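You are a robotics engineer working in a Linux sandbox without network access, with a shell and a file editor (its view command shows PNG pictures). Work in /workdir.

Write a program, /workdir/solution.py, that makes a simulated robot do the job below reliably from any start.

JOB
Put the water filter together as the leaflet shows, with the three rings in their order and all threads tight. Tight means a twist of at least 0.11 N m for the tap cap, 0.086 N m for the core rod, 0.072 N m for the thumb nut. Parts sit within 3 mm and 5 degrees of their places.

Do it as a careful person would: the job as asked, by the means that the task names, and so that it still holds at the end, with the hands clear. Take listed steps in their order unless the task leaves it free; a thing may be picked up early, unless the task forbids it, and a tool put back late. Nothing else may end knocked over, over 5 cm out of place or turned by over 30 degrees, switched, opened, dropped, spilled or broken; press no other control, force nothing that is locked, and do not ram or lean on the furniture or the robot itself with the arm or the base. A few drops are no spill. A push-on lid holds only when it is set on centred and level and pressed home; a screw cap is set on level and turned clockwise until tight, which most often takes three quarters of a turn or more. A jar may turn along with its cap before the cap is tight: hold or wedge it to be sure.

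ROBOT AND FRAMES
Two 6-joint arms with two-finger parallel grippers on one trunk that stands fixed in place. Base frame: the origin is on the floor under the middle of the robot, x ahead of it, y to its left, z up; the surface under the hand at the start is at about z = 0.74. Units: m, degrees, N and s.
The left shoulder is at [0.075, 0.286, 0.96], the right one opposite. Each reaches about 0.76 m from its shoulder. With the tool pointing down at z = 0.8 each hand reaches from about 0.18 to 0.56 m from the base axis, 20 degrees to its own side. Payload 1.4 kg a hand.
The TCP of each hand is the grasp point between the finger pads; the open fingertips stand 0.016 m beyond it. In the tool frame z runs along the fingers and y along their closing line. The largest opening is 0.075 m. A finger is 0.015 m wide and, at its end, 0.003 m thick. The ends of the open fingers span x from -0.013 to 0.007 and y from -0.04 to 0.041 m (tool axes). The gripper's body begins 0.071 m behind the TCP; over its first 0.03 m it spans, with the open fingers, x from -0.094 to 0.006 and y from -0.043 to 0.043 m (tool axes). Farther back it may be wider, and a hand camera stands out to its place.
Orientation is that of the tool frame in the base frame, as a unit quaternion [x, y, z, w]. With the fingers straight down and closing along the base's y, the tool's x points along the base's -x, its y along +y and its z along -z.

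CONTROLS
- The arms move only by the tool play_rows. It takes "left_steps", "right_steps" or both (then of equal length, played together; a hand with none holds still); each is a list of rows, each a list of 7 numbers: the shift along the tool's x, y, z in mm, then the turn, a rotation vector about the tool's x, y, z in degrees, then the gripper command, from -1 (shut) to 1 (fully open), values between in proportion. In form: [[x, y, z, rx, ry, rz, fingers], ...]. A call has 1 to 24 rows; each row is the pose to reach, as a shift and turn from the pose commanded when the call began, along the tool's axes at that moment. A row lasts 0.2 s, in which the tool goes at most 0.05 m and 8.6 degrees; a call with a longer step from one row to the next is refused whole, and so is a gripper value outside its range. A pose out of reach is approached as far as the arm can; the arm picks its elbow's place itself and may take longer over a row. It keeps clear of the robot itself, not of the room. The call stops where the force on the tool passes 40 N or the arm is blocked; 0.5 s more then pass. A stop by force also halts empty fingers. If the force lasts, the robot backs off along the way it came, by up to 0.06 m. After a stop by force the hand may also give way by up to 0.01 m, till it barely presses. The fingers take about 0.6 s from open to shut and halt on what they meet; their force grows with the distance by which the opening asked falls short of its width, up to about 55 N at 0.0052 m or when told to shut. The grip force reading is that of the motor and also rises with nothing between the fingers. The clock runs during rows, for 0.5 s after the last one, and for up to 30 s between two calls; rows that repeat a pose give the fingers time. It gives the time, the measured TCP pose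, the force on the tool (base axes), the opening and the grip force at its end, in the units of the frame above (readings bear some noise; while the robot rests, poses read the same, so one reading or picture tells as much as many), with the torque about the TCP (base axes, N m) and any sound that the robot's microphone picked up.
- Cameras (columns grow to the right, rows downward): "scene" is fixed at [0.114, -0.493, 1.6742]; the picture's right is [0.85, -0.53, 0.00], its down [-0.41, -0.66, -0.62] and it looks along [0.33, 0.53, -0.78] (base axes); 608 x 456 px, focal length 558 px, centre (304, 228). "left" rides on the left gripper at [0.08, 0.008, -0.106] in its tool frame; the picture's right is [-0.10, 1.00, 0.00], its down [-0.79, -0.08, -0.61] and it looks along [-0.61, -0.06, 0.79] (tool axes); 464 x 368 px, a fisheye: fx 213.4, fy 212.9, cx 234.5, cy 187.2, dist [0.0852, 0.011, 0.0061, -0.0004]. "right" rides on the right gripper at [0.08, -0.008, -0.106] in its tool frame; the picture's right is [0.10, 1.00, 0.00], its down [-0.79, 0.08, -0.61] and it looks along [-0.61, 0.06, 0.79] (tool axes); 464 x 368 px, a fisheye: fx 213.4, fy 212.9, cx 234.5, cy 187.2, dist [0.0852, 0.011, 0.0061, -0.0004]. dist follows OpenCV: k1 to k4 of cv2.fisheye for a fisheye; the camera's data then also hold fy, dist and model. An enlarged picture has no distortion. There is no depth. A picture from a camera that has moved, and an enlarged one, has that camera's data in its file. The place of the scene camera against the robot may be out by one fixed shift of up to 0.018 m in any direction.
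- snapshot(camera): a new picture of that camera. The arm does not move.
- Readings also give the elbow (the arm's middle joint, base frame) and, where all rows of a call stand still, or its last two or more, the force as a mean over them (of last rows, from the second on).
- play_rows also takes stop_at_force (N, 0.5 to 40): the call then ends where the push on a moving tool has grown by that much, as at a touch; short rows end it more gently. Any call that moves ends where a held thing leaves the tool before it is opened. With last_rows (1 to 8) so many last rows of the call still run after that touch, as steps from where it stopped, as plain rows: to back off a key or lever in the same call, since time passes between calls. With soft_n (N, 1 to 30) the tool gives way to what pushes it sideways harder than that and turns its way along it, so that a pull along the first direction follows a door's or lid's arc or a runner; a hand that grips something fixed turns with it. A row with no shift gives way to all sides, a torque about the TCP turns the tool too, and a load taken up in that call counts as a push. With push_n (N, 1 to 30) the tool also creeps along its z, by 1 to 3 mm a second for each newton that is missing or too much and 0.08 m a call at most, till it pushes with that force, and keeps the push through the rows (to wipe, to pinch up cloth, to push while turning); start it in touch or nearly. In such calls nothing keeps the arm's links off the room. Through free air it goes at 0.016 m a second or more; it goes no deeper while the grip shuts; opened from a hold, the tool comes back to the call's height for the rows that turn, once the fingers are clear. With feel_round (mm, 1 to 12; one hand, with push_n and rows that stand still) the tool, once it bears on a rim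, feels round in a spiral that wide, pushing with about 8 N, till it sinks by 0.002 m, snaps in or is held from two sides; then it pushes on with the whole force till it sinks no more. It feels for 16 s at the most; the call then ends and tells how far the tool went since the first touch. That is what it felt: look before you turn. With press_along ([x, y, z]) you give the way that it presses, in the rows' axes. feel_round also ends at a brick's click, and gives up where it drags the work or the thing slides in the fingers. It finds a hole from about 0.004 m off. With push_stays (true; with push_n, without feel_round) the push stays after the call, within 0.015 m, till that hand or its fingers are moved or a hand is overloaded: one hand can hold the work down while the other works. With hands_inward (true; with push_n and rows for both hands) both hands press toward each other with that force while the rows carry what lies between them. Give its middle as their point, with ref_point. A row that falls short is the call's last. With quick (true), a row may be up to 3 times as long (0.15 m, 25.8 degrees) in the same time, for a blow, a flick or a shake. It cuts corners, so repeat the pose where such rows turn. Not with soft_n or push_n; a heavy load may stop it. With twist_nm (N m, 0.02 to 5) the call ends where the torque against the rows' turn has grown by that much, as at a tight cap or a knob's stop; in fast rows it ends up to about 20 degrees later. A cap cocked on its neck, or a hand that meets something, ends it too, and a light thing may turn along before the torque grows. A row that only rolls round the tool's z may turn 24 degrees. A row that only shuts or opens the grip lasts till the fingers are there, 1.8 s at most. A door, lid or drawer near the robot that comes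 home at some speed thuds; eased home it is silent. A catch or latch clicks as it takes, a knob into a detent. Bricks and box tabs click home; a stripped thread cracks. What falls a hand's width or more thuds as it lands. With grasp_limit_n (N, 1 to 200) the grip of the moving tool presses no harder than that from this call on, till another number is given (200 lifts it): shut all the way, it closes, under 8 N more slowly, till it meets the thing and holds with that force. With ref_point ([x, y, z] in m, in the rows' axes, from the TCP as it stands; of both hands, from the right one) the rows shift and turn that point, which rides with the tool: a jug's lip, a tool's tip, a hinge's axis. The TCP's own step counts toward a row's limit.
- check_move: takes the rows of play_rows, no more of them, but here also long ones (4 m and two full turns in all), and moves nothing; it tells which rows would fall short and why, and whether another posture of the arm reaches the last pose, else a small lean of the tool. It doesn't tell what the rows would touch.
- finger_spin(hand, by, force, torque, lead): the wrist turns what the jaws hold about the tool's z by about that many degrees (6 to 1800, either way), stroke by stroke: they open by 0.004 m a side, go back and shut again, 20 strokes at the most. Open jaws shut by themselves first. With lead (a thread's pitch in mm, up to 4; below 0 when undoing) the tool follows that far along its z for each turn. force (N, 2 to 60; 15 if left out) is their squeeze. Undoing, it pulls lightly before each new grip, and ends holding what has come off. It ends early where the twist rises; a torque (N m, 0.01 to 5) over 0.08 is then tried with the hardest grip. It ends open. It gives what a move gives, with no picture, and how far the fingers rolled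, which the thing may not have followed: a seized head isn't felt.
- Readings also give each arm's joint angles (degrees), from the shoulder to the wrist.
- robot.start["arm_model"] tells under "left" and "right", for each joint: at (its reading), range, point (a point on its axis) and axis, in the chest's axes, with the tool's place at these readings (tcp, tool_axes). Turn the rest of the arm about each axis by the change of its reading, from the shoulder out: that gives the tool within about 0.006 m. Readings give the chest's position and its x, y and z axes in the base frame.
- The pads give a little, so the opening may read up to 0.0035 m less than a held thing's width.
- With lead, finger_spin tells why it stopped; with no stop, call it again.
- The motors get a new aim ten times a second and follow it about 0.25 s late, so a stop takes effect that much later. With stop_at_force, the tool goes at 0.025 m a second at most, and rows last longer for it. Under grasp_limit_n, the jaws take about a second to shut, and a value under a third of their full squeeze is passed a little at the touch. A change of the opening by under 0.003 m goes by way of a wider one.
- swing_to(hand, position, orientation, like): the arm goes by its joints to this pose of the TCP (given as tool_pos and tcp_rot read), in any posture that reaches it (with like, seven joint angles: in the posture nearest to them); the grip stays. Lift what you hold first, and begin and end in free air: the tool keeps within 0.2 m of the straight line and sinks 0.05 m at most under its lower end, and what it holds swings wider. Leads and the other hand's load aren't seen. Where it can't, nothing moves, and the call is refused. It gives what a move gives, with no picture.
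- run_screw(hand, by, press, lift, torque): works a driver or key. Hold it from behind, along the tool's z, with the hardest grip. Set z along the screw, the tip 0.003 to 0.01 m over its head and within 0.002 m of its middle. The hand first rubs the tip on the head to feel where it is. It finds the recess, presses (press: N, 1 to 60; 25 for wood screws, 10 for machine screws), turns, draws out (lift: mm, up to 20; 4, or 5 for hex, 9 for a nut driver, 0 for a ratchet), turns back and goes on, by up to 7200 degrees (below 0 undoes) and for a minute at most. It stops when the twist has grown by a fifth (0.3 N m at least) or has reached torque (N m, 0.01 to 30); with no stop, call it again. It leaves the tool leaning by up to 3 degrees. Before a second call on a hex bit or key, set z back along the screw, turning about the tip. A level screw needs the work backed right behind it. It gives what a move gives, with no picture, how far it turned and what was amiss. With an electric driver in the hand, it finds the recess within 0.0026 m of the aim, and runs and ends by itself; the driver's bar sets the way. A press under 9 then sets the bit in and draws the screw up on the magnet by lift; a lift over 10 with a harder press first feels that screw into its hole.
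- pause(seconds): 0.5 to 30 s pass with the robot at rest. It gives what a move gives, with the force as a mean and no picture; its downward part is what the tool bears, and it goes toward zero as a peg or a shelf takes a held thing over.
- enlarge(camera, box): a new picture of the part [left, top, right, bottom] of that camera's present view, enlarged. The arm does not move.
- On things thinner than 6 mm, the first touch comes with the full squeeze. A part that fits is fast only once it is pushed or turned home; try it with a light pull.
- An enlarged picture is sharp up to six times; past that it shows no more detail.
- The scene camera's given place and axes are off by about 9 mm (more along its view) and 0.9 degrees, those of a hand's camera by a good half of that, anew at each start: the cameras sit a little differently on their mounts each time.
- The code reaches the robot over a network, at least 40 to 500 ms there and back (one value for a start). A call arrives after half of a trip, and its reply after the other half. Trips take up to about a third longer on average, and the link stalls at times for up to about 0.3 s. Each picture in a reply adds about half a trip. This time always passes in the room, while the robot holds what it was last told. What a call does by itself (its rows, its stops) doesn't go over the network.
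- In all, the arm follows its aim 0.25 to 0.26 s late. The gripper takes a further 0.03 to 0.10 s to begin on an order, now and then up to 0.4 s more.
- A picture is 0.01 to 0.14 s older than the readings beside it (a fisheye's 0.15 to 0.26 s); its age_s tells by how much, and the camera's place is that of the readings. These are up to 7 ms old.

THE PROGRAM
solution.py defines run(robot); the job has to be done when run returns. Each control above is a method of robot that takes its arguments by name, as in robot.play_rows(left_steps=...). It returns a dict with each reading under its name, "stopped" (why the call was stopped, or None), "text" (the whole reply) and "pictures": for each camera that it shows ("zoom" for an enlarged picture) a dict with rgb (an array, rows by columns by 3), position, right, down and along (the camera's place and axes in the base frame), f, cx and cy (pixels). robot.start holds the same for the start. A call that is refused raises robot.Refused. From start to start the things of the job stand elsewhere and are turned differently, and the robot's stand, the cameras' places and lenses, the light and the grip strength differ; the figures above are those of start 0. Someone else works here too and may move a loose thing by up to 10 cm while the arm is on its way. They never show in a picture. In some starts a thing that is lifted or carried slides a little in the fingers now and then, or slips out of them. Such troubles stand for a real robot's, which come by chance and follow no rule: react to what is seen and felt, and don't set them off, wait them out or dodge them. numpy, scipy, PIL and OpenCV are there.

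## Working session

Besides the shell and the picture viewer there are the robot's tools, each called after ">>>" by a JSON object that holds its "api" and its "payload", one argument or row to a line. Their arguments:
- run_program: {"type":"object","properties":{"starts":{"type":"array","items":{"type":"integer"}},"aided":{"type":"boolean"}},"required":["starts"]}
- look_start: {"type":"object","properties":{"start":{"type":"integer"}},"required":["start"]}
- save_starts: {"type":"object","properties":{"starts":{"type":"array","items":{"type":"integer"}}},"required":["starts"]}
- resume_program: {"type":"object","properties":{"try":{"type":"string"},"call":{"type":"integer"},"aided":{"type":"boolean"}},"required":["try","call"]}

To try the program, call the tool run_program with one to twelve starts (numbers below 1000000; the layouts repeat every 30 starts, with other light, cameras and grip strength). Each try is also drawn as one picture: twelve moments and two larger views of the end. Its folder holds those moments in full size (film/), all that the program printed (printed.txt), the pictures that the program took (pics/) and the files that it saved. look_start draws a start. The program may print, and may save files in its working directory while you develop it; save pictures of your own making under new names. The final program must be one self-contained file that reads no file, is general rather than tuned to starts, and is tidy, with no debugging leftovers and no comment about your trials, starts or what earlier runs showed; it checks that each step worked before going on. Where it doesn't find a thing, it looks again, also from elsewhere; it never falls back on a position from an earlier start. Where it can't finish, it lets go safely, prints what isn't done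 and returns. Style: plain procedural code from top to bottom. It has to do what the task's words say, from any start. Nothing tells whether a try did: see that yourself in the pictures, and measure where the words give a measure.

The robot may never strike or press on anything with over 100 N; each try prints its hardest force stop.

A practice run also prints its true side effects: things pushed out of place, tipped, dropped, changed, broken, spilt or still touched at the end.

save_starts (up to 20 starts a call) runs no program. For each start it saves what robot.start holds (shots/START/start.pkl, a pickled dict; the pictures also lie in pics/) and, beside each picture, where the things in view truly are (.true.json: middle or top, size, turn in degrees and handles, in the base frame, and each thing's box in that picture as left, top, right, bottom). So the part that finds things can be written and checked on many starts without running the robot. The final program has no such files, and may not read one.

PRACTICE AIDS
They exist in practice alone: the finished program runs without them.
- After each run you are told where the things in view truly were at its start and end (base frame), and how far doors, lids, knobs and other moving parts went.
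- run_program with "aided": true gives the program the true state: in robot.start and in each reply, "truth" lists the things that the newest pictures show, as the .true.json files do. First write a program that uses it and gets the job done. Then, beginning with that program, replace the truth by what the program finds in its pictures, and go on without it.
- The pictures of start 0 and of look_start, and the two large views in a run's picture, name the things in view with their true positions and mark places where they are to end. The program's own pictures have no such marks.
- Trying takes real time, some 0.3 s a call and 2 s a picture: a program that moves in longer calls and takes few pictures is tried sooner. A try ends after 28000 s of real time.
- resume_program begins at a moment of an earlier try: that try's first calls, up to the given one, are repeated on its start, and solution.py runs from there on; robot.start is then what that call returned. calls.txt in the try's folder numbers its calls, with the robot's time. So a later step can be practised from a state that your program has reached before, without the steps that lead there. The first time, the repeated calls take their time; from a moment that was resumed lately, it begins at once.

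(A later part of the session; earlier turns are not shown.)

```bash
cd /workdir && cat prog/30_vision.py prog/40_find.py
```

```text
# ---------------------------------------------------------------- pictures and models

def as_view(picture):
    axes = Rotation.from_matrix(np.array([picture["right"], picture["down"], picture["along"]]).T).as_matrix()
    return {"rgb": np.ascontiguousarray(picture["rgb"]), "pose": pose(axes, 1000 * np.array(picture["position"])),
            "f": np.array([picture["f"], picture.get("fy", picture["f"])]),
            "c": np.array([picture["cx"], picture["cy"]]) - 0.5,
            "dist": picture["dist"] if picture.get("model") == "fisheye" else None,
            "mask": np.zeros(picture["rgb"].shape[:2], np.uint8)}


def project(view, points):
    v = (points - view["pose"][:3, 3]) @ view["pose"][:3, :3]
    if view["dist"] is None:
        return v[..., :2] / np.maximum(v[..., 2:], 1) * view["f"] + view["c"]
    side = np.hypot(v[..., 0], v[..., 1]) + 1e-9
    angle = np.arctan2(side, v[..., 2])
    bent = np.where(angle < 1.5, angle * np.polyval([*view["dist"][::-1], 1], angle ** 2), 3)
    return v[..., :2] * (bent / side)[..., None] * view["f"] + view["c"]


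def sample(image, uv):
    flat = np.asarray(uv, np.float32).reshape(len(uv), -1, 2)
    out = cv2.remap(image, flat, None, cv2.INTER_LINEAR, borderMode=cv2.BORDER_REPLICATE)
    return out.reshape(uv.shape[:-1] + image.shape[2:])


def shown(view, uv):
    """Which pixels lie in the picture and are not behind the hand."""
    inside = np.all((uv > 3) & (uv < np.array(view["mask"].shape[::-1]) - 4), axis=-1)
    return inside & (sample(view["mask"], uv) == 0)


def model_of(name):
    """A model is a list of round pieces with their offsets, or else an array of edge points and their tangents."""
    model = [(name, 0 * X)] + PIECES.get(name, [])
    for part in job["fitted"] if name == "tank" else ():
        model += [(piece, at + seat_of(part)) for piece, at in model_of(part)]
    return model


def seat_of(name):
    """Where a part belongs, in the tank's frame."""
    return TAP * (name in ("plunger", "cap")) + PART[name]["seat"] * Z


def corners(model, count=8):
    around = about(Z, np.arange(count) * 360 / count)[:, :3, 0]
    return np.vstack([at + r * around + z * Z for name, at in model for r, z in SECTION[name]])


def extent(model):
    """Middle and radius of a ball around the model."""
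    points = model[0] if isinstance(model, np.ndarray) else corners(model)
    middle = (points.min(0) + points.max(0)) / 2
    return middle, np.linalg.norm(points - middle, axis=1).max()


def hidden(model, points, eye):
    """Which points the model's opaque pieces hide from the eye, all in the model's frame."""
    out = np.zeros(len(points), bool)
    rays = unit(eye - points)
    for name, at in model:
        s = np.array(SECTION[name], float)
        off = np.cross(points - at - s[:, 1].max() / 2 * Z, rays)
        near = ~out & (np.linalg.norm(off, axis=1) < np.hypot(s[:, 0].max(), s[:, 1].max() / 2))
        if name in CLEAR or not near.any():
            continue
        r0, z0, dr, dz = s[:-1, 0], s[:-1, 1], np.diff(s[:, 0]), np.diff(s[:, 1])
        x, d, flat = points[near] - at, rays[near], dz == 0
        xx, xd, dd = ((a[:, :2] * b[:, :2]).sum(1)[:, None] for a, b in ((x, x), (x, d), (d, d)))
        with np.errstate(all="ignore"):
            t = (z0[flat] - x[:, 2:]) / d[:, 2:]
            along = (np.sqrt(xx + 2 * t * xd + t * t * dd) - r0[flat]) / dr[flat]
            hit = ((t > 0.15) & (along > 0) & (along < 1)).any(1)
            k = dr[~flat] / dz[~flat]
            r = r0[~flat] + k * (x[:, 2:] - z0[~flat])
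            a, b, c = dd - (k * d[:, 2:]) ** 2, xd - r * k * d[:, 2:], xx - r * r
            root = np.sqrt(b * b - a * c)
            for t in ((-b - root) / a, (-b + root) / a):
                along = (x[:, 2:] + t * d[:, 2:] - z0[~flat]) / dz[~flat]
                hit |= ((t > 0.15) & (along >= 0) & (along <= 1)).any(1)
        out[near] = hit
    return out


def covered(view, points, covers):
    """Which points lie behind other things, given as (model, pose)."""
    out = np.zeros(len(points), bool)
    for model, T in covers:
        out |= hidden(model, apply(inverse(T), points), apply(inverse(T), place(view["pose"])))
    return out


def outline(model, eye, angle):
    """Points and tangents of the edges that the eye sees, that many radians apart."""
    if isinstance(model, np.ndarray):
        return model
    points, tangents = [], []
    for name, at in model:
        s, e = SECTION[name], eye - at
        step = angle * np.linalg.norm(e - s[-2][1] * Z)
        for r, z in dict.fromkeys(s):
            if r > 0:
                a = np.linspace(0, 2 * np.pi, max(8, int(2 * np.pi * r / step)), endpoint=False)
                points.append(np.c_[r * np.cos(a), r * np.sin(a), 0 * a + z] + at)
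                tangents.append(np.c_[-np.sin(a), np.cos(a), 0 * a])
        for (r0, z0), (r1, z1) in zip(s, s[1:]):
            graze = (r0 + (r1 - r0) * (e[2] - z0) / max(z1 - z0, 1e-6)) / (np.hypot(e[0], e[1]) + 1e-9)
            for side in (-1, 1) if z1 - z0 > step and abs(graze) < 1 else ():
                a = np.arctan2(e[1], e[0]) + side * np.arccos(graze)
                low, high = (np.array([r * np.cos(a), r * np.sin(a), z]) for r, z in ((r0, z0), (r1, z1)))
                n = max(1, int(np.linalg.norm(np.cross(high - low, unit(e - low))) / step))
                points.append(np.linspace(low, high, 2 * n + 1)[1::2] + at)
                tangents.append(np.tile(unit(high - low), (n, 1)))
    points, tangents = np.vstack(points), np.vstack(tangents)
    seen = ~hidden(model, points, eye)
    return points[seen], tangents[seen]


def model_edges(view, model, T, covers=(), spacing=5.0):
    """The model's visible edge points, with their pixels and their normals in the picture."""
    points, tangents = outline(model, apply(inverse(T), place(view["pose"])), spacing / view["f"][0])
    uv = project(view, apply(T, points))
    normals = unit(project(view, apply(T, points + 0.05 * tangents)) - uv)[:, ::-1] * [1, -1]
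    keep = shown(view, uv) & ~covered(view, apply(T, points), covers) if len(uv) else []
    return points[keep], uv[keep], normals[keep]


def edges_near(view, uv, normals, reach):
    """Offsets and strengths of the picture's edges along each normal."""
    if "soft" not in view:
        view["soft"] = cv2.GaussianBlur(view["rgb"].astype(np.float32), (0, 0), 0.8)
    offsets = np.arange(-reach - 2, reach + 3.0)
    line = uv[:, None] + offsets[:, None] * normals[:, None]
    side = (normals[:, ::-1] * [1, -1])[:, None]
    colour = sum(sample(view["soft"], line + k * side) for k in (-1.5, 0, 1.5)) / 3
    slope = np.linalg.norm(colour[:, 2:] - colour[:, :-2], axis=2) / 2
    a, b, c = slope[:, :-2], slope[:, 1:-1], slope[:, 2:]
    peak = (b > a) & (b >= c) & (b > 1.5) & (b > 0.3 * cv2.dilate(slope, np.ones((1, 9)))[:, 1:-1])
    where = offsets[2:-2] + np.where(peak, 0.5 * (a - c) / np.minimum(a - 2 * b + c, -1e-6), 0)
    return where, np.where(peak, b * b / (b * b + 36), 0)


def fit(views, model, T, loose, widths=(5, 3, 2, 1.2, 0.8), covers=()):
    """The pose at which the model's edges lie on those of the pictures, the share that do, and its covariance.

    loose tells how well the pose was known: in mm, in degrees of lean and in degrees about the model's axis."""
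    start, axis = T, np.outer(T[:3, 2], T[:3, 2])
    known = np.eye(6) / loose[0] ** 2
    known[3:, 3:] = (np.eye(3) - axis) / loose[1] ** 2 + axis / loose[2] ** 2
    for width in widths:
        found = []
        for view in views:
            points, uv, normals = model_edges(view, model, T, covers, 6 if view["dist"] is None else 2.5)
            if len(points) > 5:
                found.append((view, points, uv, normals, *edges_near(view, uv, normals, int(3 * width + 2))))
        if not found:
            return T, 0.0, inverse(known)
        for _ in range(3):
            H, b, hits = known.copy(), known @ np.r_[place(start) - place(T), turn_of(start @ inverse(T))], []
            for view, points, uv, normals, where, strength in found:
                world = apply(T, points)
                along = (project(view, world + 0.01 * np.eye(4, 3)[:, None]) * normals).sum(2)
                slope = 100 * (along[:3] - along[3]).T
                J = np.c_[slope, np.radians(np.cross(world - place(T), slope))]
                miss = where - (along[3] - (uv * normals).sum(1))[:, None]
                like = strength * np.exp(-0.5 * (miss / width) ** 2)
                total = like.sum(1)
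                weight = total / (total + 0.25) / (width + 0.5) ** 2
                H += J.T @ (J * weight[:, None])
                b += J.T @ (weight * (like * miss).sum(1) / (total + 1e-9))
                hits.append(like.max(1))
            step = np.linalg.solve(H, b)
            T = pose((turn(step[3:]) @ T)[:3, :3], place(T) + step[:3])
    return T, np.concatenate(hits).mean(), inverse(H)


def edge_field(rgb, valid):
    """Edge strength and direction as two images, such that edges along a given line give a positive sum."""
    soft = cv2.GaussianBlur(rgb.astype(np.float32), (0, 0), 0.8)
    gx, gy = (cv2.Sobel(soft, cv2.CV_32F, a, 1 - a) / 8 for a in (1, 0))
    xx, yy, xy = (np.einsum("ijk,ijk->ij", a, b) for a, b in ((gx, gx), (gy, gy), (gx, gy)))
    gain = valid / (xx + yy + 30 + 0.5 * cv2.dilate(xx + yy, np.ones((3, 3))))
    return [cv2.GaussianBlur((g * gain).astype(np.float32), (0, 0), 1.0) for g in (xx - yy, 2 * xy)]


def edge_match(field, uv, normals):
    """For each pixel, how well edges at these offsets from it and with these normals agree with the field."""
    half, score = int(np.abs(uv).max()) + 1, 0
    for image, share in zip(field, (normals[:, 0] ** 2 - normals[:, 1] ** 2, 2 * normals[:, 0] * normals[:, 1])):
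        stamp = np.zeros((2 * half + 1, 2 * half + 1), np.float32)
        np.add.at(stamp, tuple(np.rint(uv + half).astype(int).T[::-1]), share / len(uv))
        score = score + cv2.filter2D(image, -1, stamp, borderType=cv2.BORDER_CONSTANT)
    return score


def search(view, model, T, reach, depths=(0,), covers=()):
    """The pose, within reach across the line of sight, at which the model's outline matches best."""
    middle, radius = extent(model)
    eye, half = place(view["pose"]), 1.15 * radius + reach
    sight = apply(T, middle) - eye
    far, size = np.linalg.norm(sight), int(min(300, 90 * half / radius))
    across = unit(np.cross(view["pose"][:3, 1], sight))
    f, c = size / 2 / half * far, size // 2
    aimed = {"pose": pose(np.c_[across, np.cross(sight / far, across), sight / far], eye), "f": np.array([f, f]),
             "c": c, "dist": None, "mask": np.zeros((size, size), np.uint8)}
    u, v = np.meshgrid((np.arange(size) - c) / f, (np.arange(size) - c) / f)
    uv = project(view, apply(aimed["pose"], far * np.dstack([u, v, np.ones_like(u)])))
    smooth = cv2.GaussianBlur(view["rgb"], (0, 0), max(0.3, 0.4 * view["f"][0] / f))
    field, best = edge_field(sample(smooth, uv), shown(view, uv)), (0, T)
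    for depth in depths:
        moved = shift(depth * sight / far) @ T
        _, uv, normals = model_edges(aimed, model, moved, covers, 1.5)
        if len(uv):
            score = edge_match(field, uv - c, normals) * (np.hypot(u, v) * far <= reach)
            k = score.argmax()
            if score.flat[k] > best[0]:
                best = score.flat[k], shift(aimed["pose"][:3, :2] @ [u.flat[k], v.flat[k]] * (far + depth)) @ moved
    return best[1]


# ---------------------------------------------------------------- finding things

def likeness(rgb, ranges):
    hsv = cv2.cvtColor(rgb.astype(np.float32) / 255, cv2.COLOR_RGB2HSV)
    out = 1
    for k, ((low, high), soft) in enumerate(zip(ranges, (5, 0.1, 0.12))):
        off = np.abs((hsv[..., k] - (low + high) / 2 + 180) % 360 - 180) - (high - low) / 2
        out = out * np.clip(1 - off / soft, 0, 1)
    return out


def colour_share(view, name, T, covers=()):
    """How much of the part's visible surface has its colour, and how many square pixels of it are in view."""
    s, around = np.array(SECTION[name], float), about(Z, np.arange(0, 360, 15))[:, :3, 0]
    points, areas = [], []
    for (r0, z0), (r1, z1) in zip(s, s[1:]):
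        for r, z in np.linspace((r0, z0), (r1, z1), 7)[1::2]:
            points.append(r * around + z * Z)
            areas.append(((z1 - z0) * around - (r1 - r0) * Z) * r * np.radians(15) / 3)
    points, eye = np.vstack(points), apply(inverse(T), place(view["pose"]))
    size = (np.vstack(areas) * unit(eye - points)).sum(1) * view["f"][0] ** 2 / ((eye - points) ** 2).sum(1)
    uv = project(view, apply(T, points))
    size = np.maximum(size, 0) * shown(view, uv) * ~covered(view, apply(T, points), [(model_of(name), T), *covers])
    like = likeness(sample(view["rgb"], uv[None]), COLOUR[PART[name]["colour"]])[0]
    return like @ size / (size.sum() + 1e-9), size.sum()


def table_grid(cell):
    x, y = np.meshgrid(*(np.arange(low, high, cell, np.float32) for low, high in FIELD.T))
    return np.dstack([x, y, 0 * x + TABLE + 2])


def rim_match(view, grid, name, r, z):
    """For each cell of the grid, how well the picture shows this rim of the part standing there, and if it could."""
    cell, uv = grid[0, 1, 0] - grid[0, 0, 0], project(view, grid + z * Z)
    rgb, valid = sample(view["rgb"], uv), shown(view, uv)
    field = edge_field(rgb, valid)
    if name in SLIM:
        n = unit(np.cross(grid - place(view["pose"]), Z))[..., :2]
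        upright = np.maximum(field[0] * (n[..., 0] ** 2 - n[..., 1] ** 2) + 2 * field[1] * n[..., 0] * n[..., 1], 0)
        cells, blue = (grid - grid[0, 0])[..., :2] / cell, cv2.blur(rgb[..., 2] * np.float32(SLIM[name]), (3, 3))
        beside = np.maximum(*(sample(blue, cells + side * n * (r + 5) / cell) for side in (-1, 1)))
        edges = np.sqrt(np.multiply(*(sample(upright, cells + side * n * r / cell) for side in (-1, 1))))
        edges *= np.clip((blue - beside + 5) / 25, 0, 1)
    else:
        ring = about(Z, np.arange(0, 360, 3))[:, :2, 0]
        edges = edge_match(field, ring * r / cell, ring)
    tint = likeness(rgb, COLOUR[PART[name]["colour"]]) if z < 70 else 1
    away = np.hypot(*np.mgrid[-int(r / cell):int(r / cell) + 1, -int(r / cell):int(r / cell) + 1]) * cell
    band = ((away < r - 1) & (away > r - 7)).astype(np.float32)
    return np.maximum(edges * cv2.filter2D((tint * valid).astype(np.float32), -1, band / band.sum()), 0), valid


def spots(views, name, count):
    """The places on the table where the part's rims and colour show best in all the pictures together."""
    rims = PART[name]["rims"]
    grid = table_grid(max(2.0, rims[0][0] ** 0.5 / 2))
    total, seen = np.zeros((2,) + grid.shape[:2])
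    for view in views:
        coarse = grid[::8, ::8]
        rows, columns = np.nonzero(shown(view, project(view, coarse))
                                   & (np.linalg.norm(coarse - place(view["pose"]), axis=2) < 600))
        if len(rows) > 8:
            cut = np.s_[8 * rows.min():8 * rows.max() + 8, 8 * columns.min():8 * columns.max() + 8]
            scores, valid = zip(*(rim_match(view, grid[cut], name, r, z) for r, z in rims))
            weight = np.all(valid, 0) * (400 / np.linalg.norm(grid[cut] - place(view["pose"]), axis=2)) ** 2
            total[cut] += weight * np.prod(np.add(scores, 0.01), 0) ** (0.5 / len(rims))
            seen[cut] += weight
    score, found = total / (seen + 0.5), []
    for _ in range(count):
        best = grid.reshape(-1, 3)[score.argmax()]
        found.append(shift(best))
        score[np.linalg.norm(grid - best, axis=2) < rims[0][0] + 10] = 0
    return found


def tap_way(views, T):
    """The tank's pose, turned so that its tap lies where the pictures show it."""
    angles, score = np.arange(0, 360, 2), 0
    points, tangents = outline([("tap", TAP)], TAP + 1000 * Z, 0.003)
    for view in views:
        poses = shift(place(T)) @ about(Z, angles)
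        uv, ahead = (project(view, np.array([apply(P, p) for P in poses])) for p in (points, points + tangents))
        t = unit(ahead - uv)
        straight, slanted = (sample(f, uv) for f in edge_field(view["rgb"], view["mask"] == 0))
        edges = straight * (t[..., 1] ** 2 - t[..., 0] ** 2) - 2 * slanted * t[..., 0] * t[..., 1]
        pipe = project(view, np.array([apply(P, np.linspace(75 * X, TAP, 8) + 55 * Z) for P in poses]))
        white = likeness(sample(view["rgb"], pipe), COLOUR["white"]).mean(1)
        score = score + (edges * shown(view, uv)).mean(1) * white
    return shift(place(T)) @ about(Z, angles[np.argmax(score)])


def candidates(views, name, loose, count):
    """Poses at which the part may stand, the likeliest first, each with how well it fits."""
    found = []
    for T in spots(views, name, count):
        T, score, _ = fit(views, model_of(name), tap_way(views, T) if name == "tank" else T, loose, (1.5, 1, 0.7))
        share, size = np.array([colour_share(view, name, T) for view in views]).T
        found.append((score * (share @ size) / (size.sum() + 5), T))
        if found[-1][0] > 0.45:
            break
    return sorted(found, key=lambda c: -c[0])


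def note_sighting(view, name, T, cov):
    """Keep a sighting of a part that stands on the table, for the calibration."""
    thing = things.setdefault(name, {"pose": T, "state": "loose"})
    if thing.get("mark") is None:
        thing["mark"] = len(job["marks"])
        job["marks"].append(np.r_[place(T)[:2], TABLE if name == "tank" else TABLE + 2])
        job["levels"].append((job["marks"][-1][2], 0.3 if name == "tank" else 2.0))
    sight = place(T) - place(view["pose"])
    cov = cov[:5, :5] + np.diag([2e-6 * sight @ sight] * 3 + [0.2] * 2)
    cov[:3, :3] += 5e-5 * np.outer(sight, sight)
    job["sightings"].append({"hand": view["hand"], "q": view["q"], "mark": thing["mark"],
                             "seen": inverse(view["pose"]) @ T, "weight": inverse(np.linalg.cholesky(cov))})


def calibrate(scales=(4, 3)):
    """Find the arms' errors and the parts' places that agree best with all sightings; stray ones count little."""
    usual = np.r_[0, 0, 0, 0, -1, np.zeros(10)]
    spread = np.r_[12, 6, 5, 0.4, 0.6, 0.2, 0.5, 0.8, 0.8, 2, 2, 3, 0.4, 0.4, 0.3]
    levels = np.array(job["levels"])
    x = np.r_[arms["left"]["error"], arms["right"]["error"], np.ravel(job["marks"])]
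    known = np.r_[spread, spread, np.c_[np.full((len(levels), 2), 300), levels[:, 1]].ravel()] ** -2.0
    prior = np.r_[usual, usual, np.c_[np.array(job["marks"])[:, :2], levels[:, 0]].ravel()]
    for scale in scales:
        H, b = np.diag(known), known * (prior - x)
        for first, hand in zip((0, 15), HANDS):
            own = [s for s in job["sightings"] if s["hand"] == hand]
            if not own:
                continue
            q, mark, seen, weight = (np.array([s[key] for s in own]) for key in ("q", "mark", "seen", "weight"))
            T = camera_at(hand, q, (x[first:first + 15] + 1e-3 * np.eye(16, 15))[:, None]) @ seen
            columns = 30 + 3 * mark[:, None] + np.arange(3)
            miss = np.einsum("nij,knj->nik", weight, np.dstack([place(T) - x[columns], turn_to_upright(T)]))
            J = np.zeros((len(own), 5, len(x)))
            J[..., first:first + 15] = 1e3 * (miss[..., :15] - miss[..., 15:])
            np.put_along_axis(J, columns[:, None].repeat(5, 1), -weight[..., :3], 2)
            trust = (1 + (miss[..., 15] ** 2).sum(1) / scale ** 2)[:, None] ** -0.5
            J = (J * trust[..., None]).reshape(-1, len(x))
            H, b = H + J.T @ J, b - J.T @ (miss[..., 15] * trust).ravel()
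        x = x + np.linalg.solve(H, b)
    arms["left"]["error"], arms["right"]["error"], job["marks"] = x[:15], x[15:30], list(x[30:].reshape(-1, 3))
    for thing in things.values():
        if thing.get("mark") is not None:
            thing["pose"] = shift(job["marks"][thing["mark"]]) @ about(Z, heading(thing["pose"][:3, 0]))


def turn_to_upright(T):
    """How far the pose leans, as turns about x and y."""
    return np.degrees(np.cross(Z, T[..., :3, 2])[..., :2])


def forget_sightings():
    job.update(sightings=[], marks=[], levels=[])
    things.clear()


def others(*names):
    """Models and poses of all things but these and those in a hand."""
    return [(model_of(name), thing["pose"]) for name, thing in things.items()
            if name not in names and (thing["state"] == "loose" or thing["state"] == "lost" and name == "tank")]


def note_all(views):
    """Sight every loose part in each picture, and calibrate the arms by that."""
    for view in views:
        for name, thing in things.items():
            if thing["state"] == "loose" and lean(thing["pose"]) < 10:
                T, score, cov = fit([view], model_of(name), thing["pose"], (15, 5, 3), (2, 1.2, 0.7), others(name))
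                share, size = colour_share(view, name, T, others(name))
                if score * share > 0.25 and size > 25:
                    note_sighting(view, name, T, cov)
    calibrate((10, 5, 3))
    for view in views:
        view["pose"] = camera_at(view["hand"], view["q"])


def assign(views, names, least=0.3):
    """Give each of these parts its best place in the pictures, and no place to two parts."""
    found = [(score, name, T) for name in names for score, T in candidates(views, name, (2, 0.3, 3), 16 if name in SLIM else 5)]
    for score, name, T in sorted(found, key=lambda c: -c[0]):
        taken = any(np.linalg.norm((place(T) - place(thing["pose"]))[:2]) < radius(name) + radius(other) - 5
                    for other, thing in things.items() if thing["state"] == "loose")
        log("   candidate", name, round(score, 2), place(T), "taken" * taken, "had" * (name in things)) if score > 0.2 and not taken else 0  #DEV
        if things.get(name, {}).get("state", "lost") == "lost" and score > least and not taken:
            things[name] = {"pose": shift(place(T)) @ about(Z, heading(T[:3, 0])), "state": "loose"}


def radius(name):
    return max(r for r, _ in SECTION[name])


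def map_table(views):
    """Calibrate the arms roughly by the most striking parts, then find all parts and calibrate by them."""
    forget_sightings()
    for name in ("deck", "gasket", "red ring", "yellow ring", "black ring", "plate", "cap", "sleeve", "lid", "tank"):
        found = [(view, *candidates([view], name, (15, 3, 3), 3)[0]) for view in views]
        found = [(view, T) for view, score, T in found if score > 0.3]
        for view, T in found:
            if sum(np.linalg.norm(place(T) - place(other)) < 70 for _, other in found) > len(found) / 2:
                note_sighting(view, name, *fit([view], model_of(name), T, (15, 5, 3), (0.7,))[::2])
    if len(things) < 4:
        raise RuntimeError("the parts are not in sight")
    calibrate((100, 50, 25, 12, 6, 4, 3))
    for view in views:
        view["pose"] = camera_at(view["hand"], view["q"])
    forget_sightings()
    assign(views, PART)
    note_all(views)


def map_ground(views):
    """For each cell of the table, how far it is from where bare table ends; below zero on a tray or the like."""
    grid, votes, seen = table_grid(4), 0, 0
    for view in views:
        uv = project(view, grid)
        blocked = np.zeros_like(view["mask"])
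        for model, T in others():
            fill_hull(blocked, project(view, apply(T, corners(model, 16))))
        weight = shown(view, uv) & (sample(cv2.dilate(blocked, np.ones((5, 5))), uv) == 0)
        weight = weight * (400 / np.linalg.norm(grid - place(view["pose"]), axis=2)) ** 2
        votes, seen = votes + weight * likeness(sample(view["rgb"], uv), COLOUR["wood"]), seen + weight
    votes, seen = (a + 1e-3 * cv2.GaussianBlur(a, (0, 0), 8) for a in (votes, seen))
    bare = cv2.medianBlur((votes > 0.5 * seen).astype(np.uint8), 5)
    job["ground"] = 4 * (cv2.distanceTransform(bare, cv2.DIST_L2, 5) - cv2.distanceTransform(1 - bare, cv2.DIST_L2, 5))


def ground(points):
    return sample(job["ground"], (points[..., :2] - FIELD[0]) / 4)


def fill_hull(image, uv):
    cv2.fillConvexPoly(image, cv2.convexHull(np.clip(uv, -3000, 3000).astype(np.int32)), 1)


def hand_mask(view, gap):
    """The pixels that the hand's own fingers and body cover."""
    mask, own = np.zeros_like(view["mask"]), dict(view, pose=arms[view["hand"]]["mount"])
    root, knee, end, front, back, far = FINGER
    pads = [[knee, knee * [1, 0, 1], end, front, back, far], [root, root * [1, 0, 1], knee, knee * [1, 0, 1], far, [-94, 0, -62]]]
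    solids = [(np.array(pad) + gap / 2 * Y) * [1, side, 1] for pad in pads for side in (-1, 1)]
    solids.append(np.array([[x, y, z] for x in (-94, 8) for y in (-48, 48) for z in (-70, -170)]))
    for solid in solids:
        fill_hull(mask, project(own, (solid[:, None] + solid).reshape(-1, 3) / 2))
    return cv2.dilate(mask, np.ones((3, 3)), iterations=int(view["f"][0] / 130) + 1)
```

```bash
cd /workdir && cat prog/50_motion.py prog/60_survey.py
```

```text
# ---------------------------------------------------------------- keeping clear

def hand_balls(gap):
    """Balls (x, y, z, radius) in the tool frame that fill the fingers, the gripper's body and its camera."""
    balls = []
    for z in (14, 8, 1, -8, -18, -30, -43, -58):
        r, back = np.interp(-z, [-16, 17, 60], [1.5, 4, 13]), np.interp(-z, [-16, 62], [-8, -94])
        for x in np.linspace(7 - r, back + r, int((7 - back) / (2 * r + 3)) + 1):
            balls += [(x, side * (gap / 2 + r), z, r) for side in (-1, 1)]
    balls += [(x, y, -86, 18) for x in (-10, -44, -78) for y in (-28, 0, 28)]
    balls += [(-44, 0, -120, 36), (-44, 0, -175, 68), (20, 0, -114, 9), (40, 0, -114, 9), (60, 0, -114, 9)]
    return np.array(balls + [(88, 0, -116, 20)])


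def part_balls(name, T):
    """Small balls over the outside of a part."""
    model = model_of(name)
    points = corners(model, 16)
    walls = [points * [1, 1, 0] + z * Z for z in np.arange(15, points[:, 2].max(), 15)]
    outer = np.hypot(points[:, 0], points[:, 1]) > radius(name) - 0.1
    points = np.unique(np.vstack([points] + [wall[outer] for wall in walls]).round(), axis=0)
    return np.c_[apply(T, points), np.ones(len(points))]


def gap_to(model, T, centres, radii):
    """For each ball, its distance from the model, taken as filled down to its underside; 40 at the most."""
    out = np.full(centres.shape[:-1], 40.0)
    radii = np.broadcast_to(radii, out.shape)
    middle, size = extent(model)
    near = np.linalg.norm(centres - apply(T, middle), axis=-1) - radii < size + 40
    points = apply(inverse(T), centres[near])
    for name, at in model:
        s, p = np.array(SECTION[name], float), points - at
        r, z = np.hypot(p[:, :1], p[:, 1:2]), p[:, 2:]
        side = np.abs(r - (s[1:, 0] + s[:-1, 0]) / 2) - np.abs(np.diff(s[:, 0])) / 2
        above = np.maximum(z - np.maximum(s[1:, 1], s[:-1, 1]), -z)
        out[near] = np.minimum(out[near], np.hypot(np.maximum(side, 0), np.maximum(above, 0)).min(1) - radii[near])
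    return out


def ball_centres(q, balls):
    """Where the hand's balls, and five more along the forearm, lie in the arm's own frame."""
    elbow, wrist, tool = links(q)
    centres = balls[:, :3] @ np.swapaxes(tool[..., :3, :3], -1, -2) + place(tool)[..., None, :]
    return np.concatenate([centres, np.linspace(place(elbow), place(wrist), 5, axis=-2)], -2)


def gap_to_body(hand, centres):
    platform = (centres + place(arms[hand]["base"]))[..., ::2] - PLATFORM
    post = np.stack([np.hypot(centres[..., 0], centres[..., 1]), centres[..., 2]], -1) - POST
    return np.linalg.norm(np.maximum([platform, post], 0), axis=-1).min(0)


def clearance(hand, q, gap, obstacles, other_tool, load=None):
    """For each set of joint angles, how far the hand, the forearm and the load stay from everything.

    The robot guards its body by its own readings, so the hand has to be clear of it by those as well."""
    balls = hand_balls(gap) if load is None else np.vstack([hand_balls(gap), part_balls(*load)])
    error, radii = arms[hand]["error"], np.r_[balls[:, 3], [40] * 5]
    centres = ball_centres(q + error[6:12], balls)
    least = np.minimum(gap_to_body(hand, centres), gap_to_body(hand, ball_centres(q, balls))) - radii - 4
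    centres = apply(arm_base(hand, error), centres)
    least = np.minimum(least, np.where(radii > 5, centres[..., 2] - radii - TABLE - 8, 40))
    least = np.minimum(least, np.linalg.norm(centres - apply(other_tool, -100 * Z), axis=-1) - radii - 130)
    for model, T in obstacles:
        least = np.minimum(least, gap_to(model, T, centres, radii))
    return least.min(-1)


# ---------------------------------------------------------------- moving

def other_hand(hand):
    return HANDS[hand == "left"]


def note_joints(hand, T):
    arm = arms[hand]
    arm["q"] = solve_arm(inverse(arm["base"]) @ T)
    arm["links"] = np.clip(arm.get("links", arm["q"]), arm["q"] - PLAY, arm["q"] + PLAY)


def read_pose(reply, hand):
    return pose(Rotation.from_quat(reply[hand + "_tcp_rot"]).as_matrix(), 1000 * np.array(reply[hand + "_tool_pos"]))


def note_reply(reply):
    job["reply"] = {k: v for k, v in reply.items() if k != "pictures"}
    for hand in HANDS:
        note_joints(hand, read_pose(reply, hand))
        arms[hand]["gap"] = 1000 * reply[hand + "_finger_gap"]


def play(hand, aims, gaps=None, **options):
    """Send joint aims and finger openings as rows; False if the robot stopped short."""
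    arm = arms[hand]
    gaps = np.broadcast_to(arm["opening"] if gaps is None else gaps, len(aims))
    for first in range(0, len(aims), 24):
        chunk, openings = np.array(aims[first:first + 24]), gaps[first:first + 24]
        steps = inverse(links(arm["aim"])[2]) @ links(chunk)[2]
        rows = np.c_[place(steps), turn_of(steps), np.clip(2 * openings / WIDE_OPEN - 1, -1, 1)]
        reply = job["robot"].play_rows(**{hand + "_steps": rows.tolist()}, **options)
        note_reply(reply)
        arm["aim"], arm["opening"] = chunk[-1], openings[-1]
        for aim in chunk:
            arm["trail"] = np.clip(arm["trail"], aim - LAG, aim + LAG)
        if reply["stopped"] or "out of reach" in reply["text"] or "short" in reply["text"]:
            arm.update(aim=arm["q"], trail=arm["q"], adrift=True)
            return False
    return True


def follow(hand, aims, gap=None):
    if not play(hand, aims, gap, quick=True):
        raise RuntimeError("the " + hand + " hand was stopped on its way")


def paced(way, mm, degrees, ease=0):
    """Joint angles along the way, so far apart at the most, the first and last few of them closer."""
    fine = np.vstack([np.linspace(a, b, 30) for a, b in zip(way, way[1:])])
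    T = links(fine)[2]
    steps = inverse(T[:-1]) @ T[1:]
    size = np.maximum(np.linalg.norm(place(steps), axis=1) / mm, np.linalg.norm(turn_of(steps), axis=1) / degrees)
    gone = np.r_[0, np.cumsum(np.maximum(size, np.abs(np.diff(fine, axis=0)).max(1) / 1.5 / degrees) + 1e-9)]
    speed = np.convolve(np.ones(int(gone[-1]) + 1), np.ones(ease + 1))
    return np.array([np.interp(np.cumsum(speed) / speed.sum() * gone[-1], gone, joint) for joint in fine.T]).T


def find_way(hand, goal, gap):
    """Joint angles to go through, so that the hand and its load pass over everything."""
    start, scene = arms[hand]["q"], (gap, others(), tool_at(other_hand(hand)), arms[hand]["load"])
    ends = clearance(hand, np.array([start, goal]), *scene)
    ways = [[start, goal]]
    for level in TABLE + np.arange(100, 440, 55):
        up, over = (raised(hand, q, level) for q in (start, goal))
        ways += [[start, up, goal], [start, over, goal], [start, up, over, goal]]
    best = (-np.inf, None)
    for way in ways:
        q = paced(way, 12, 5)
        tips = place(tool_at(hand, np.vstack([start, q])))
        near_ends = [end - 2 + 0.15 * np.linalg.norm(tips[1:] - tips[k], axis=1) for end, k in zip(ends, (0, -1))]
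        spare = (clearance(hand, q, *scene) - np.minimum(np.minimum(*near_ends), 28)).min()
        if spare >= 0:
            return way[1:]
        best = max(best, (spare, way), key=lambda pair: pair[0])
    log("   tight way", best[0], ends)  #DEV
    if best[0] < -12:
        raise RuntimeError("the hand has no clear way")
    return best[1][1:]


def raised(hand, q, level):
    """Joint angles with the tool lifted to that level, and drawn in or leant as far as the reach demands."""
    T = tool_at(hand, q)
    inward = unit((place(arms[hand]["base"]) - place(T)) * [1, 1, 0])
    options = joints_for(hand, shift(max(level - T[2, 3], 0) * Z + np.outer(np.arange(0, 300, 15), inward)) @ T)
    return np.clip(options[np.argmax(options[:, 2] > min(q[2], 40) - 1)], LOWEST + 1, HIGHEST - 1)


def travel(hand, T, gap=None):
    """Go to a tool pose through free air."""
    arm = arms[hand]
    gap = arm["opening"] if gap is None else gap
    goal = np.clip(joints_for(hand, T), LOWEST, HIGHEST)
    way = [arm["aim"]] + find_way(hand, goal, max(gap, arm["gap"]))
    aims = paced(way, *((45, 10) if arm["load"] else (65, 15)), ease=2)
    follow(hand, [*aims, goal], gap)
    arm["droop"] = 0
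    renew_aim(hand)


def renew_aim(hand):
    """After a stop the robot's aim is not known exactly; give it anew."""
    arm = arms[hand]
    if arm.pop("adrift", False):
        aim = arm["base"] @ links(arm["aim"])[2]
        note_reply(job["robot"].swing_to(hand=hand, position=(place(aim) / 1000).tolist(),
                                         orientation=Rotation.from_matrix(aim[:3, :3]).as_quat().tolist(),
                                         like=job["reply"][hand + "_joint angles"]))


def between(start, end, mm=5.0, degrees=4.0):
    """Poses in even steps from start to end, with the fingertips on a straight line."""
    start, end = start @ shift(TIP), end @ shift(TIP)
    move, spin = place(end) - place(start), turn_of(inverse(start) @ end)
    count = int(max(np.linalg.norm(move) / mm, np.linalg.norm(spin) / degrees)) + 1
    share = np.arange(1, count + 1)[:, None] / count
    return shift(share * move) @ start @ turn(share * spin) @ shift(-TIP)


def aims_for(hand, poses, press=0.0):
    """Aims that lead the soft joints through these poses, pressing down with so many newtons."""
    arm = arms[hand]
    path = joints_for(hand, np.array(poses))
    lead = [(arm["aim"] - arm["trail"]) / LAG]
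    for step in np.diff([arm["links"], *path], axis=0):
        lead.append(np.clip(0.7 * lead[-1] + step / 0.1, -1, 1))
    heights = (tool_at(hand, path[:, None] + np.eye(7, 6)) @ shift(TIP))[..., 2, 3]
    push = np.reshape(press, (-1, 1)) * (heights[:, 6:] - heights[:, :6]) / STIFFNESS
    return np.clip(path + arm["droop"] + (LAG + PLAY) * np.array(lead[1:]) + push, LOWEST - 1, HIGHEST + 1)


def slide(hand, poses, press=0.0):
    follow(hand, aims_for(hand, poses, press))


def creep(hand, goal, tolerance, tries=4):
    """Bring the tool to a pose near by, in free air, until the readings show it there."""
    arm = arms[hand]
    for left in range(tries, -1, -1):
        arm["droop"] = np.clip(0.4 * arm["droop"] + 0.6 * (arm["trail"] - arm["q"]), -0.7, 0.7)
        miss = apply(tool_at(hand), TIP) - apply(goal, TIP)
        trace = [*trace, miss] if left < tries else [miss]  #DEV
        if left == 0 or np.linalg.norm(miss * [1, 1, 0.5]) < tolerance:
            log("     creep", *trace)  #DEV
            return
        slide(hand, between(tool_at(hand), goal, 10))


# ---------------------------------------------------------------- looking

def look(hand, points=None, box=None):
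    """A picture from this hand at rest: the whole, or enlarged around these points or to this box."""
    arm = arms[hand]
    size = np.array(arm["lens"]["mask"].shape[::-1])
    if points is not None:
        uv = np.clip(project(dict(arm["lens"], pose=camera_at(hand)), points), 0, size)
        half = np.clip(np.ptp(uv, axis=0).max() / 2, 35, 130)
        middle = np.clip((uv.min(0) + uv.max(0)) / 2, half, size - half)
        box = np.r_[middle - half, middle + half]
    for _ in range(3):
        if box is None:
            view = as_view(job["robot"].snapshot(camera=hand)["pictures"][hand])
        else:
            view = as_view(job["robot"].enlarge(camera=hand, box=[int(edge) for edge in box])["pictures"]["zoom"])
        before = tool_at(hand, arm["q"])
        note_joints(hand, view["pose"] @ inverse(arm["given mount"]))
        if np.linalg.norm(place(tool_at(hand, arm["q"])) - place(before)) < 0.8:
            break
        log("     still moving", place(tool_at(hand, arm["q"])) - place(before))  #DEV
    view.update(hand=hand, q=arm["links"], pose=camera_at(hand), rgb=cv2.transform(view["rgb"], arm["balance"]))
    view["mask"] = hand_mask(view, arm["gap"])
    return view


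def around(name, T, margin):
    """Points that enclose a part with some room to spare."""
    points = corners(model_of(name))
    return apply(T, points + margin * unit(points - points.mean(0)))


def find_fingers(hand):
    """Find where the camera truly sits on the hand, from a picture of the open fingers."""
    arm = arms[hand]
    points, tangents = [], []
    for side in (-1, 1):
        line = (FINGER + arm["gap"] / 2 * Y) * [1, side, 1]
        for a, b, count in zip(line[1:], line[2:], (20, 2, 8, 30)):
            points.append(np.linspace(a, b, count + 2)[1:-1])
            tangents.append(np.tile(unit(b - a), (count, 1)))
    model = np.array([np.vstack(points), np.vstack(tangents)])
    view = look(hand, apply(tool_at(hand), model[0] * [1, 1.3, 1]))
    view.update(pose=arm["given mount"], mask=0 * view["mask"])
    T = search(view, model, np.eye(4), 16, np.arange(-28, 29, 4))
    T, score, _ = fit([view], model, T, (10, 0.01, 0.01), (3, 2, 1.5))
    log("  fingers", hand, place(T), round(score, 2))  #DEV
    if score > 0.5:
        arm["mount"] = inverse(T) @ arm["given mount"]
    return score > 0.5


def balance_colours(hand):
    """Take the colour cast out of this hand's pictures, so that its own fingers look neutral."""
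    view = look(hand)
    own = cv2.erode(view["mask"], np.ones((15, 15)))[:260] > 0
    colour = view["rgb"][:260][own].mean(0)
    arms[hand]["balance"] = np.diag(colour.mean() / colour)


def stance(hand, x, y, z, yaw, pitch):
    """A tool pose for the right hand, or its mirror image for the left; pitch leans the fingers outward."""
    side = 1 if hand == "right" else -1
    return shift([x, side * y, TABLE + z]) @ about(Z, side * yaw) @ about(Y, 180 - pitch)


def home(hand):
    return stance(hand, *VIEWPOINTS[-1])


def rest(hand):
    """Take this hand out of the other one's way."""
    if np.linalg.norm(place(tool_at(hand)) - place(home(hand))) > 40:
        travel(hand, home(hand))


def set_up(robot):
    job.clear()
    job.update(robot=robot, fitted=[], turned=0)
    forget_sightings()
    chest = pose(np.array(robot.start["chest axes"]).T, 1000 * np.array(robot.start["chest position"]))
    for hand, side in zip(HANDS, (1, -1)):
        lens = as_view(robot.start["pictures"][hand])
        mount = inverse(read_pose(robot.start, hand)) @ lens["pose"]
        arms[hand] = {"base": chest @ shift([60, 300 * side, 0]), "error": np.zeros(15), "lens": lens,
                      "given mount": mount, "mount": mount, "balance": np.eye(3), "opening": WIDE_OPEN,
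                      "load": None, "droop": 0}
    note_reply(robot.start)
    for arm in arms.values():
        arm.update(aim=arm["q"], trail=arm["q"])


def look_round(hand):
    """Pictures of the table from all this hand's viewpoints."""
    views = []
    for viewpoint in VIEWPOINTS:
        travel(hand, stance(hand, *viewpoint), WIDE_OPEN)
        views += [look(hand), look(hand, box=(132, 20, 332, 220))]
    return views


def survey():
    """Look over the table with both hands."""
    views = []
    first, second = sorted(HANDS, key=lambda hand: abs(tool_at(hand)[1, 3]))
    rest(second)
    for hand in (first, second):
        for viewpoint in VIEWPOINTS:
            travel(hand, stance(hand, *viewpoint), WIDE_OPEN)
            if find_fingers(hand):
                break
        else:
            raise RuntimeError("a hand camera does not show its fingers")
        balance_colours(hand)
        views += look_round(hand)
    keep("survey", views)  #DEV
    map_table(views)
    map_ground(views)
    for name in PART:
        things.setdefault(name, {"pose": np.eye(4), "state": "lost"})
```

```bash
cd /workdir && cat prog/70_handle.py
```

```text
# ---------------------------------------------------------------- choosing grips

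def grip(name, pitch, side=1):
    """The tool's pose on a part, in the part's frame. The upper tank is taken by its wall, on either side."""
    at = side * 63.8 * (name == "upper tank") * Y + PART[name]["tips"] * Z
    return shift(at) @ about(Y, 180 - pitch) @ shift(-TIP)


def height(name):
    return corners(model_of(name))[:, 2].max()


def hover(name):
    """How far the hand rises from a part to be clear above it."""
    return max(35, height(name) - PART[name]["tips"] + 15)


def merit(hand, poses, rise, gap, obstacles, margin=1):
    """How good each tool pose is, from there up by rise: 2 at best, below 0 where it is out of reach or collides."""
    q = joints_for(hand, np.array([shift(z * Z) @ poses for z in (0, rise / 2, rise)]))
    room = joint_room(q).min(0)
    clear = np.full(room.shape, -10.0)
    if (room > 2).any():
        clear[room > 2] = clearance(hand, q[:, room > 2], gap, obstacles, home(other_hand(hand))).min(0)
    wrist = (q[0, ..., 4] / 90) ** 2 + (q[0, ..., 5] / 120) ** 2
    value = np.minimum(room / 15, 1) * 0.6 + np.minimum(clear / 8, 1) + 0.4 - 0.2 * wrist
    return np.where((room > 2) & (clear > margin), value, -10)


def pick_merit(hand, name, T, grips, gap):
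    """The merit of each grip, from each side, on a part that stands there; the fingers shun the trays' rims."""
    poses = T @ about(Z, YAWS) @ grips[:, None]
    value = merit(hand, poses, hover(name), gap, others(name) + [(model_of(name), T)] * (name == "tank"))
    if PART[name]["tips"] < 12:
        tips = np.array([place(poses @ shift(TIP + [x, y, 0])) for x in (-8, 8) for y in (-gap / 2 - 2, gap / 2 + 2)])
        value = np.where(value > 0, value * np.clip(np.abs(ground(tips) + 2).min(0) / 12, 0.1, 1), value)
    return value


def swing_room(hand, name, grips):
    """For each grip and side, how far the hand can turn round the part on its thread: clockwise and back."""
    poses = shift(apply(things["tank"]["pose"], seat_of(name) + 3 * Z)) @ about(Z, YAWS) @ grips[:, None]
    free = merit(hand, poses, 4, PART[name]["width"] + 12, others(name), margin=6.5) > 0
    return np.array([np.cumprod([np.roll(free, way * k, 1) for k in range(1, 10)], 0).sum(0) for way in (1, -1)]) * 10


def fit_merit(hand, name, grips):
    """The merit of each grip, from each side, for putting the part in its place on the tank."""
    part = PART[name]
    poses = shift(apply(things["tank"]["pose"], seat_of(name))) @ about(Z, YAWS) @ grips[:, None]
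    rise = max(part["meets"][0] + 14 - part["seat"], hover(name))
    value = merit(hand, shift(6 * Z) @ poses, rise - 6, part["width"] + 12, others(name))
    return value - (90 - swing_room(hand, name, grips).min(0)) / 40 if name in THREAD else value


def choose_grip(name, goal_merit):
    """The merit, hand, opening and grip that are best both for taking the part and for where it is to go."""
    best = (-np.inf,)
    for hand in HANDS:
        for side in (-1, 1) if name == "upper tank" else (1,):
            grips = grip(name, PITCHES, side)
            ahead = goal_merit(hand, name, grips).max(1) - ((PITCHES - 21) / 35) ** 2
            for spare in (11, 19):
                gap = PART[name]["width"] + spare
                T = shift(place(things[name]["pose"]))
                value = pick_merit(hand, name, T, grips, gap) + ahead[:, None] + spare / 50
                i, k = np.unravel_index(value.argmax(), value.shape)
                if value[i, k] > best[0]:
                    best = value[i, k], hand, gap, about(Z, YAWS[k]) @ grips[i]
                    note = (PITCHES[i], YAWS[k], side, ahead[i])  #DEV
    log("  grip", name, *best[:3], "pitch, yaw, side, ahead", *note)  #DEV
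    return best


# ---------------------------------------------------------------- taking and setting down

def sight(hand, name):
    """Look closely at a loose part; its pose, or None if it is not where it was."""
    thing, model, covers = things[name], model_of(name), others(name)
    view = look(hand, around(name, thing["pose"], 16))
    T = search(view, model, thing["pose"], 12, (-6, 0, 6), covers)
    T, score, cov = fit([view], model, T, (4, 1, 3), covers=covers)
    share, _ = colour_share(view, name, T, covers)
    log("  sight", name, place(T) - place(thing["pose"]), turn_to_upright(T), score, share)  #DEV
    keep("sight " + name, [view], T=T)  #DEV
    if score < 0.3 or share < 0.4:
        thing.update(state="lost", mark=None)
        assign([look(hand)], [name], 0.4)
        return None
    if np.linalg.norm(place(T) - place(thing["pose"])) > 8:
        thing["mark"] = None
    thing.update(state="loose", pose=shift(place(T)) @ about(Z, heading(T[:3, 0])))
    if T[2, 3] < TABLE + 15:
        note_sighting(view, name, T, cov)
        calibrate()
    return camera_at(hand, view["q"]) @ inverse(view["pose"]) @ T


def shut(hand, name):
    """Close the fingers; whether they hold something as wide as this part."""
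    play(hand, [arms[hand]["aim"]], 0, grasp_limit_n=PART[name].get("force", 24))
    log("  shut", name, arms[hand]["gap"], job["reply"][hand + "_gripper_force"], truly(name))  #DEV
    return holds(hand, name)


def holds(hand, name):
    return max(PART[name]["width"] - 4.5, 0.3) < arms[hand]["gap"] < PART[name]["width"] + 2


def rise(hand, mm):
    T = tool_at(hand)
    slide(hand, between(T, shift(mm * Z) @ T, 14))


def take(name, hand, gap, held):
    """Take hold of a part with this grip."""
    rest(other_hand(hand))
    up = shift(hover(name) * Z)
    travel(hand, up @ shift(place(things[name]["pose"])) @ held, gap)
    T = sight(hand, name)
    if T is None:
        raise RuntimeError("the " + name + " is not where it was")
    goal = shift(place(T)) @ held
    above = shift((height(name) - PART[name]["tips"] + 6) * Z) @ goal
    creep(hand, above, 3.0, 3)
    creep(hand, goal, 1.5, 3)
    shut(hand, name)
    load = inverse(tool_at(hand)) @ shift(place(T)) @ about(Z, heading(T[:3, 0]))
    load[1, 3] = inverse(held)[1, 3]
    arms[hand]["load"] = (name, load)
    things[name].update(state="held", mark=None)
    if not holds(hand, name):
        raise RuntimeError("the fingers missed the " + name)


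def let_go(hand):
    """Ease the arm, open the fingers and lift them clear."""
    arm = arms[hand]
    name, T = arm["load"][0], held_pose(hand)
    things[name].update(pose=shift(place(T)) @ about(Z, heading(T[:3, 0])), state="loose")
    play(hand, [arm["q"]] * 3, [arm["opening"], arm["opening"], PART[name]["width"] + 12])
    arm.update(load=None, droop=0)
    rise(hand, hover(name))


def lift_clear(hand):
    """Lift the held part straight up off the table, or off the tank."""
    name, at = arms[hand]["load"][0], place(held_pose(hand))
    on_tank = np.linalg.norm((at - apply(things["tank"]["pose"], seat_of(name)))[:2]) < 20
    short = TABLE + (PART[name]["meets"][0] + 14 if on_tank else 28) - at[2]
    if short > 2:
        rise(hand, short)


def held_pose(hand):
    return tool_at(hand) @ arms[hand]["load"][1]


def carry_tank(site):
    """Lift the tank a little by its column and set it down at the site."""
    T, best = things["tank"]["pose"], (0,)
    spin = heading(site[:3, 0]) - heading(T[:3, 0])
    for hand in HANDS:
        grips = grip("tank", PITCHES)
        here = pick_merit(hand, "tank", shift(place(T)), grips, 34)
        there = pick_merit(hand, "tank", shift(place(site)) @ about(Z, spin), grips, 34)
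        i, k = np.unravel_index((here + there).argmax(), here.shape)
        if here[i, k] + there[i, k] > best[0]:
            best = here[i, k] + there[i, k], hand, 34, about(Z, YAWS[k]) @ grips[i]
            log("  tank grip", *best[:3], PITCHES[i], YAWS[k])  #DEV
    if best[0] <= 0:
        raise RuntimeError("the tank is out of reach")
    hand = best[1]
    take("tank", *best[1:])
    start, end, up = tool_at(hand), site @ inverse(arms[hand]["load"][1]), shift(12 * Z)
    slide(hand, between(start, up @ start, 3.1), press=-TANK_WEIGHT * np.linspace(0.25, 1, 4))
    log("  lifted", place(tool_at(hand)) - place(start), truly("tank"))  #DEV
    slide(hand, between(up @ start, up @ end, 14, 6), press=-TANK_WEIGHT)
    log("  over", place(tool_at(hand)) - place(end), truly("tank"))  #DEV
    slide(hand, between(up @ end, end, 1.6), press=TANK_WEIGHT * np.linspace(-1, 0.2, 8))
    log("  down", place(tool_at(hand)) - place(end), truly("tank"))  #DEV
    let_go(hand)
    if sight(hand, "tank") is None:
        raise RuntimeError("the tank is not where it was set down")


def free_spot(name, hand, keep_out):
    """The handiest place on bare table for this hand to set a part down."""
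    grid = table_grid(10)
    room = ground(grid) + 15
    for model, T in others(name) + keep_out:
        for piece, at in model:
            tall = max(z for _, z in SECTION[piece])
            room = np.minimum(room, np.linalg.norm((grid - apply(T, at))[..., :2], axis=2) - radius(piece) - tall / 3)
    reach = np.linalg.norm((grid - place(arms[hand]["base"]))[..., :2], axis=2)
    cost = (np.linalg.norm(grid - place(things[name]["pose"]), axis=2) / 4 + np.maximum(np.abs(reach - 370) - 70, 0)
            + 3 * np.maximum(280 - grid[..., 0], 0) + 20 * np.maximum(radius(name) + 35 - room, 0))
    return shift([*grid.reshape(-1, 3)[cost.argmin(), :2], TABLE])


def set_down(hand, name, spot):
    """Stand the held part on the table."""
    held, gap = upright_hold(hand, spot), PART[name]["width"] + 14
    lift_clear(hand)
    goal = spot @ about(Z, YAWS[pick_merit(hand, name, spot, held[None], gap)[0].argmax()]) @ held
    travel(hand, shift(22 * Z) @ goal)
    creep(hand, shift(10 * Z) @ goal, 3, 1)
    slide(hand, between(shift(10 * Z) @ goal, shift(-3 * Z) @ goal, 4))
    let_go(hand)
    if sight(hand, name) is None:
        raise RuntimeError("the " + name + " does not stand where it was set down")


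def park(name, keep_out):
    """Move a part to a free place that is easy to reach."""
    places = {hand: free_spot(name, hand, keep_out) for hand in HANDS}
    gap = PART[name]["width"] + 14
    favour = {"left": 0, "right": 0.3}
    value, hand, *how = choose_grip(name, lambda h, _, grips: pick_merit(h, name, places[h], grips, gap) + favour[h])
    if value < 0:
        raise RuntimeError("the " + name + " is out of reach")
    log("  park", name, hand, place(places[hand]))  #DEV
    take(name, hand, *how)
    set_down(hand, name, places[hand])


def tank_way(site):
    """The room that the tank needs on its way to the site."""
    return [(model_of("tank"), T) for T in between(things["tank"]["pose"], site, 15, 8)]


def in_the_way(site):
    """The loose parts that have to make room before the tank can go to the site."""
    found = []
    for name, thing in things.items():
        spare = [np.linalg.norm((place(thing["pose"]) - apply(T, at))[:2]) - radius(piece) - radius(name)
                 for model, T in tank_way(site) for piece, at in model]
        if name != "tank" and (min(spare) < 18 or spare[-1] < 35):
            found.append(name)
    return found


def choose_site():
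    """Where the tank is best worked on: on bare table near both arms, with its tap towards the right one."""
    grid = table_grid(10)
    left, right = (np.linalg.norm((grid - place(arms[hand]["base"]))[..., :2], axis=2) for hand in HANDS)
    cost = (np.maximum(np.maximum(left, right), 420) + 2 * np.maximum(340 - grid[..., 0], 0)
            + 5 * np.maximum(370 - right, 0) + 3 * np.maximum(100 - ground(grid), 0)
            + 20 * np.maximum(85 - ground(grid), 0)).ravel()
    sites = []
    for k in np.argsort(cost)[:30]:
        at = np.r_[grid.reshape(-1, 3)[k, :2], TABLE]
        site = shift(at) @ about(Z, heading(place(arms["right"]["base"]) - at))
        sites.append((cost[k] + 25 * len(in_the_way(site)), site))
    return min(sites, key=lambda pair: pair[0])[1]


def hemmed_in(site):
    """The loose parts that would be hard to take with the tank at the site."""
    start, things["tank"]["pose"] = things["tank"]["pose"], site
    near = [name for name, thing in things.items() if 0 < np.linalg.norm(place(thing["pose"]) - place(site)) < 200]
    found = [name for name in near if choose_grip(name, fit_merit)[0] < 3.3]
    things["tank"]["pose"] = start
    return found


def place_tank():
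    """Bring the tank to where both hands can reach its top."""
    site = choose_site()
    log("site", place(site), in_the_way(site))  #DEV
    for name in dict.fromkeys(in_the_way(site) + hemmed_in(site)):
        park(name, tank_way(site))
    if len(between(things["tank"]["pose"], site, 20, 8)) > 1:
        carry_tank(site)
```

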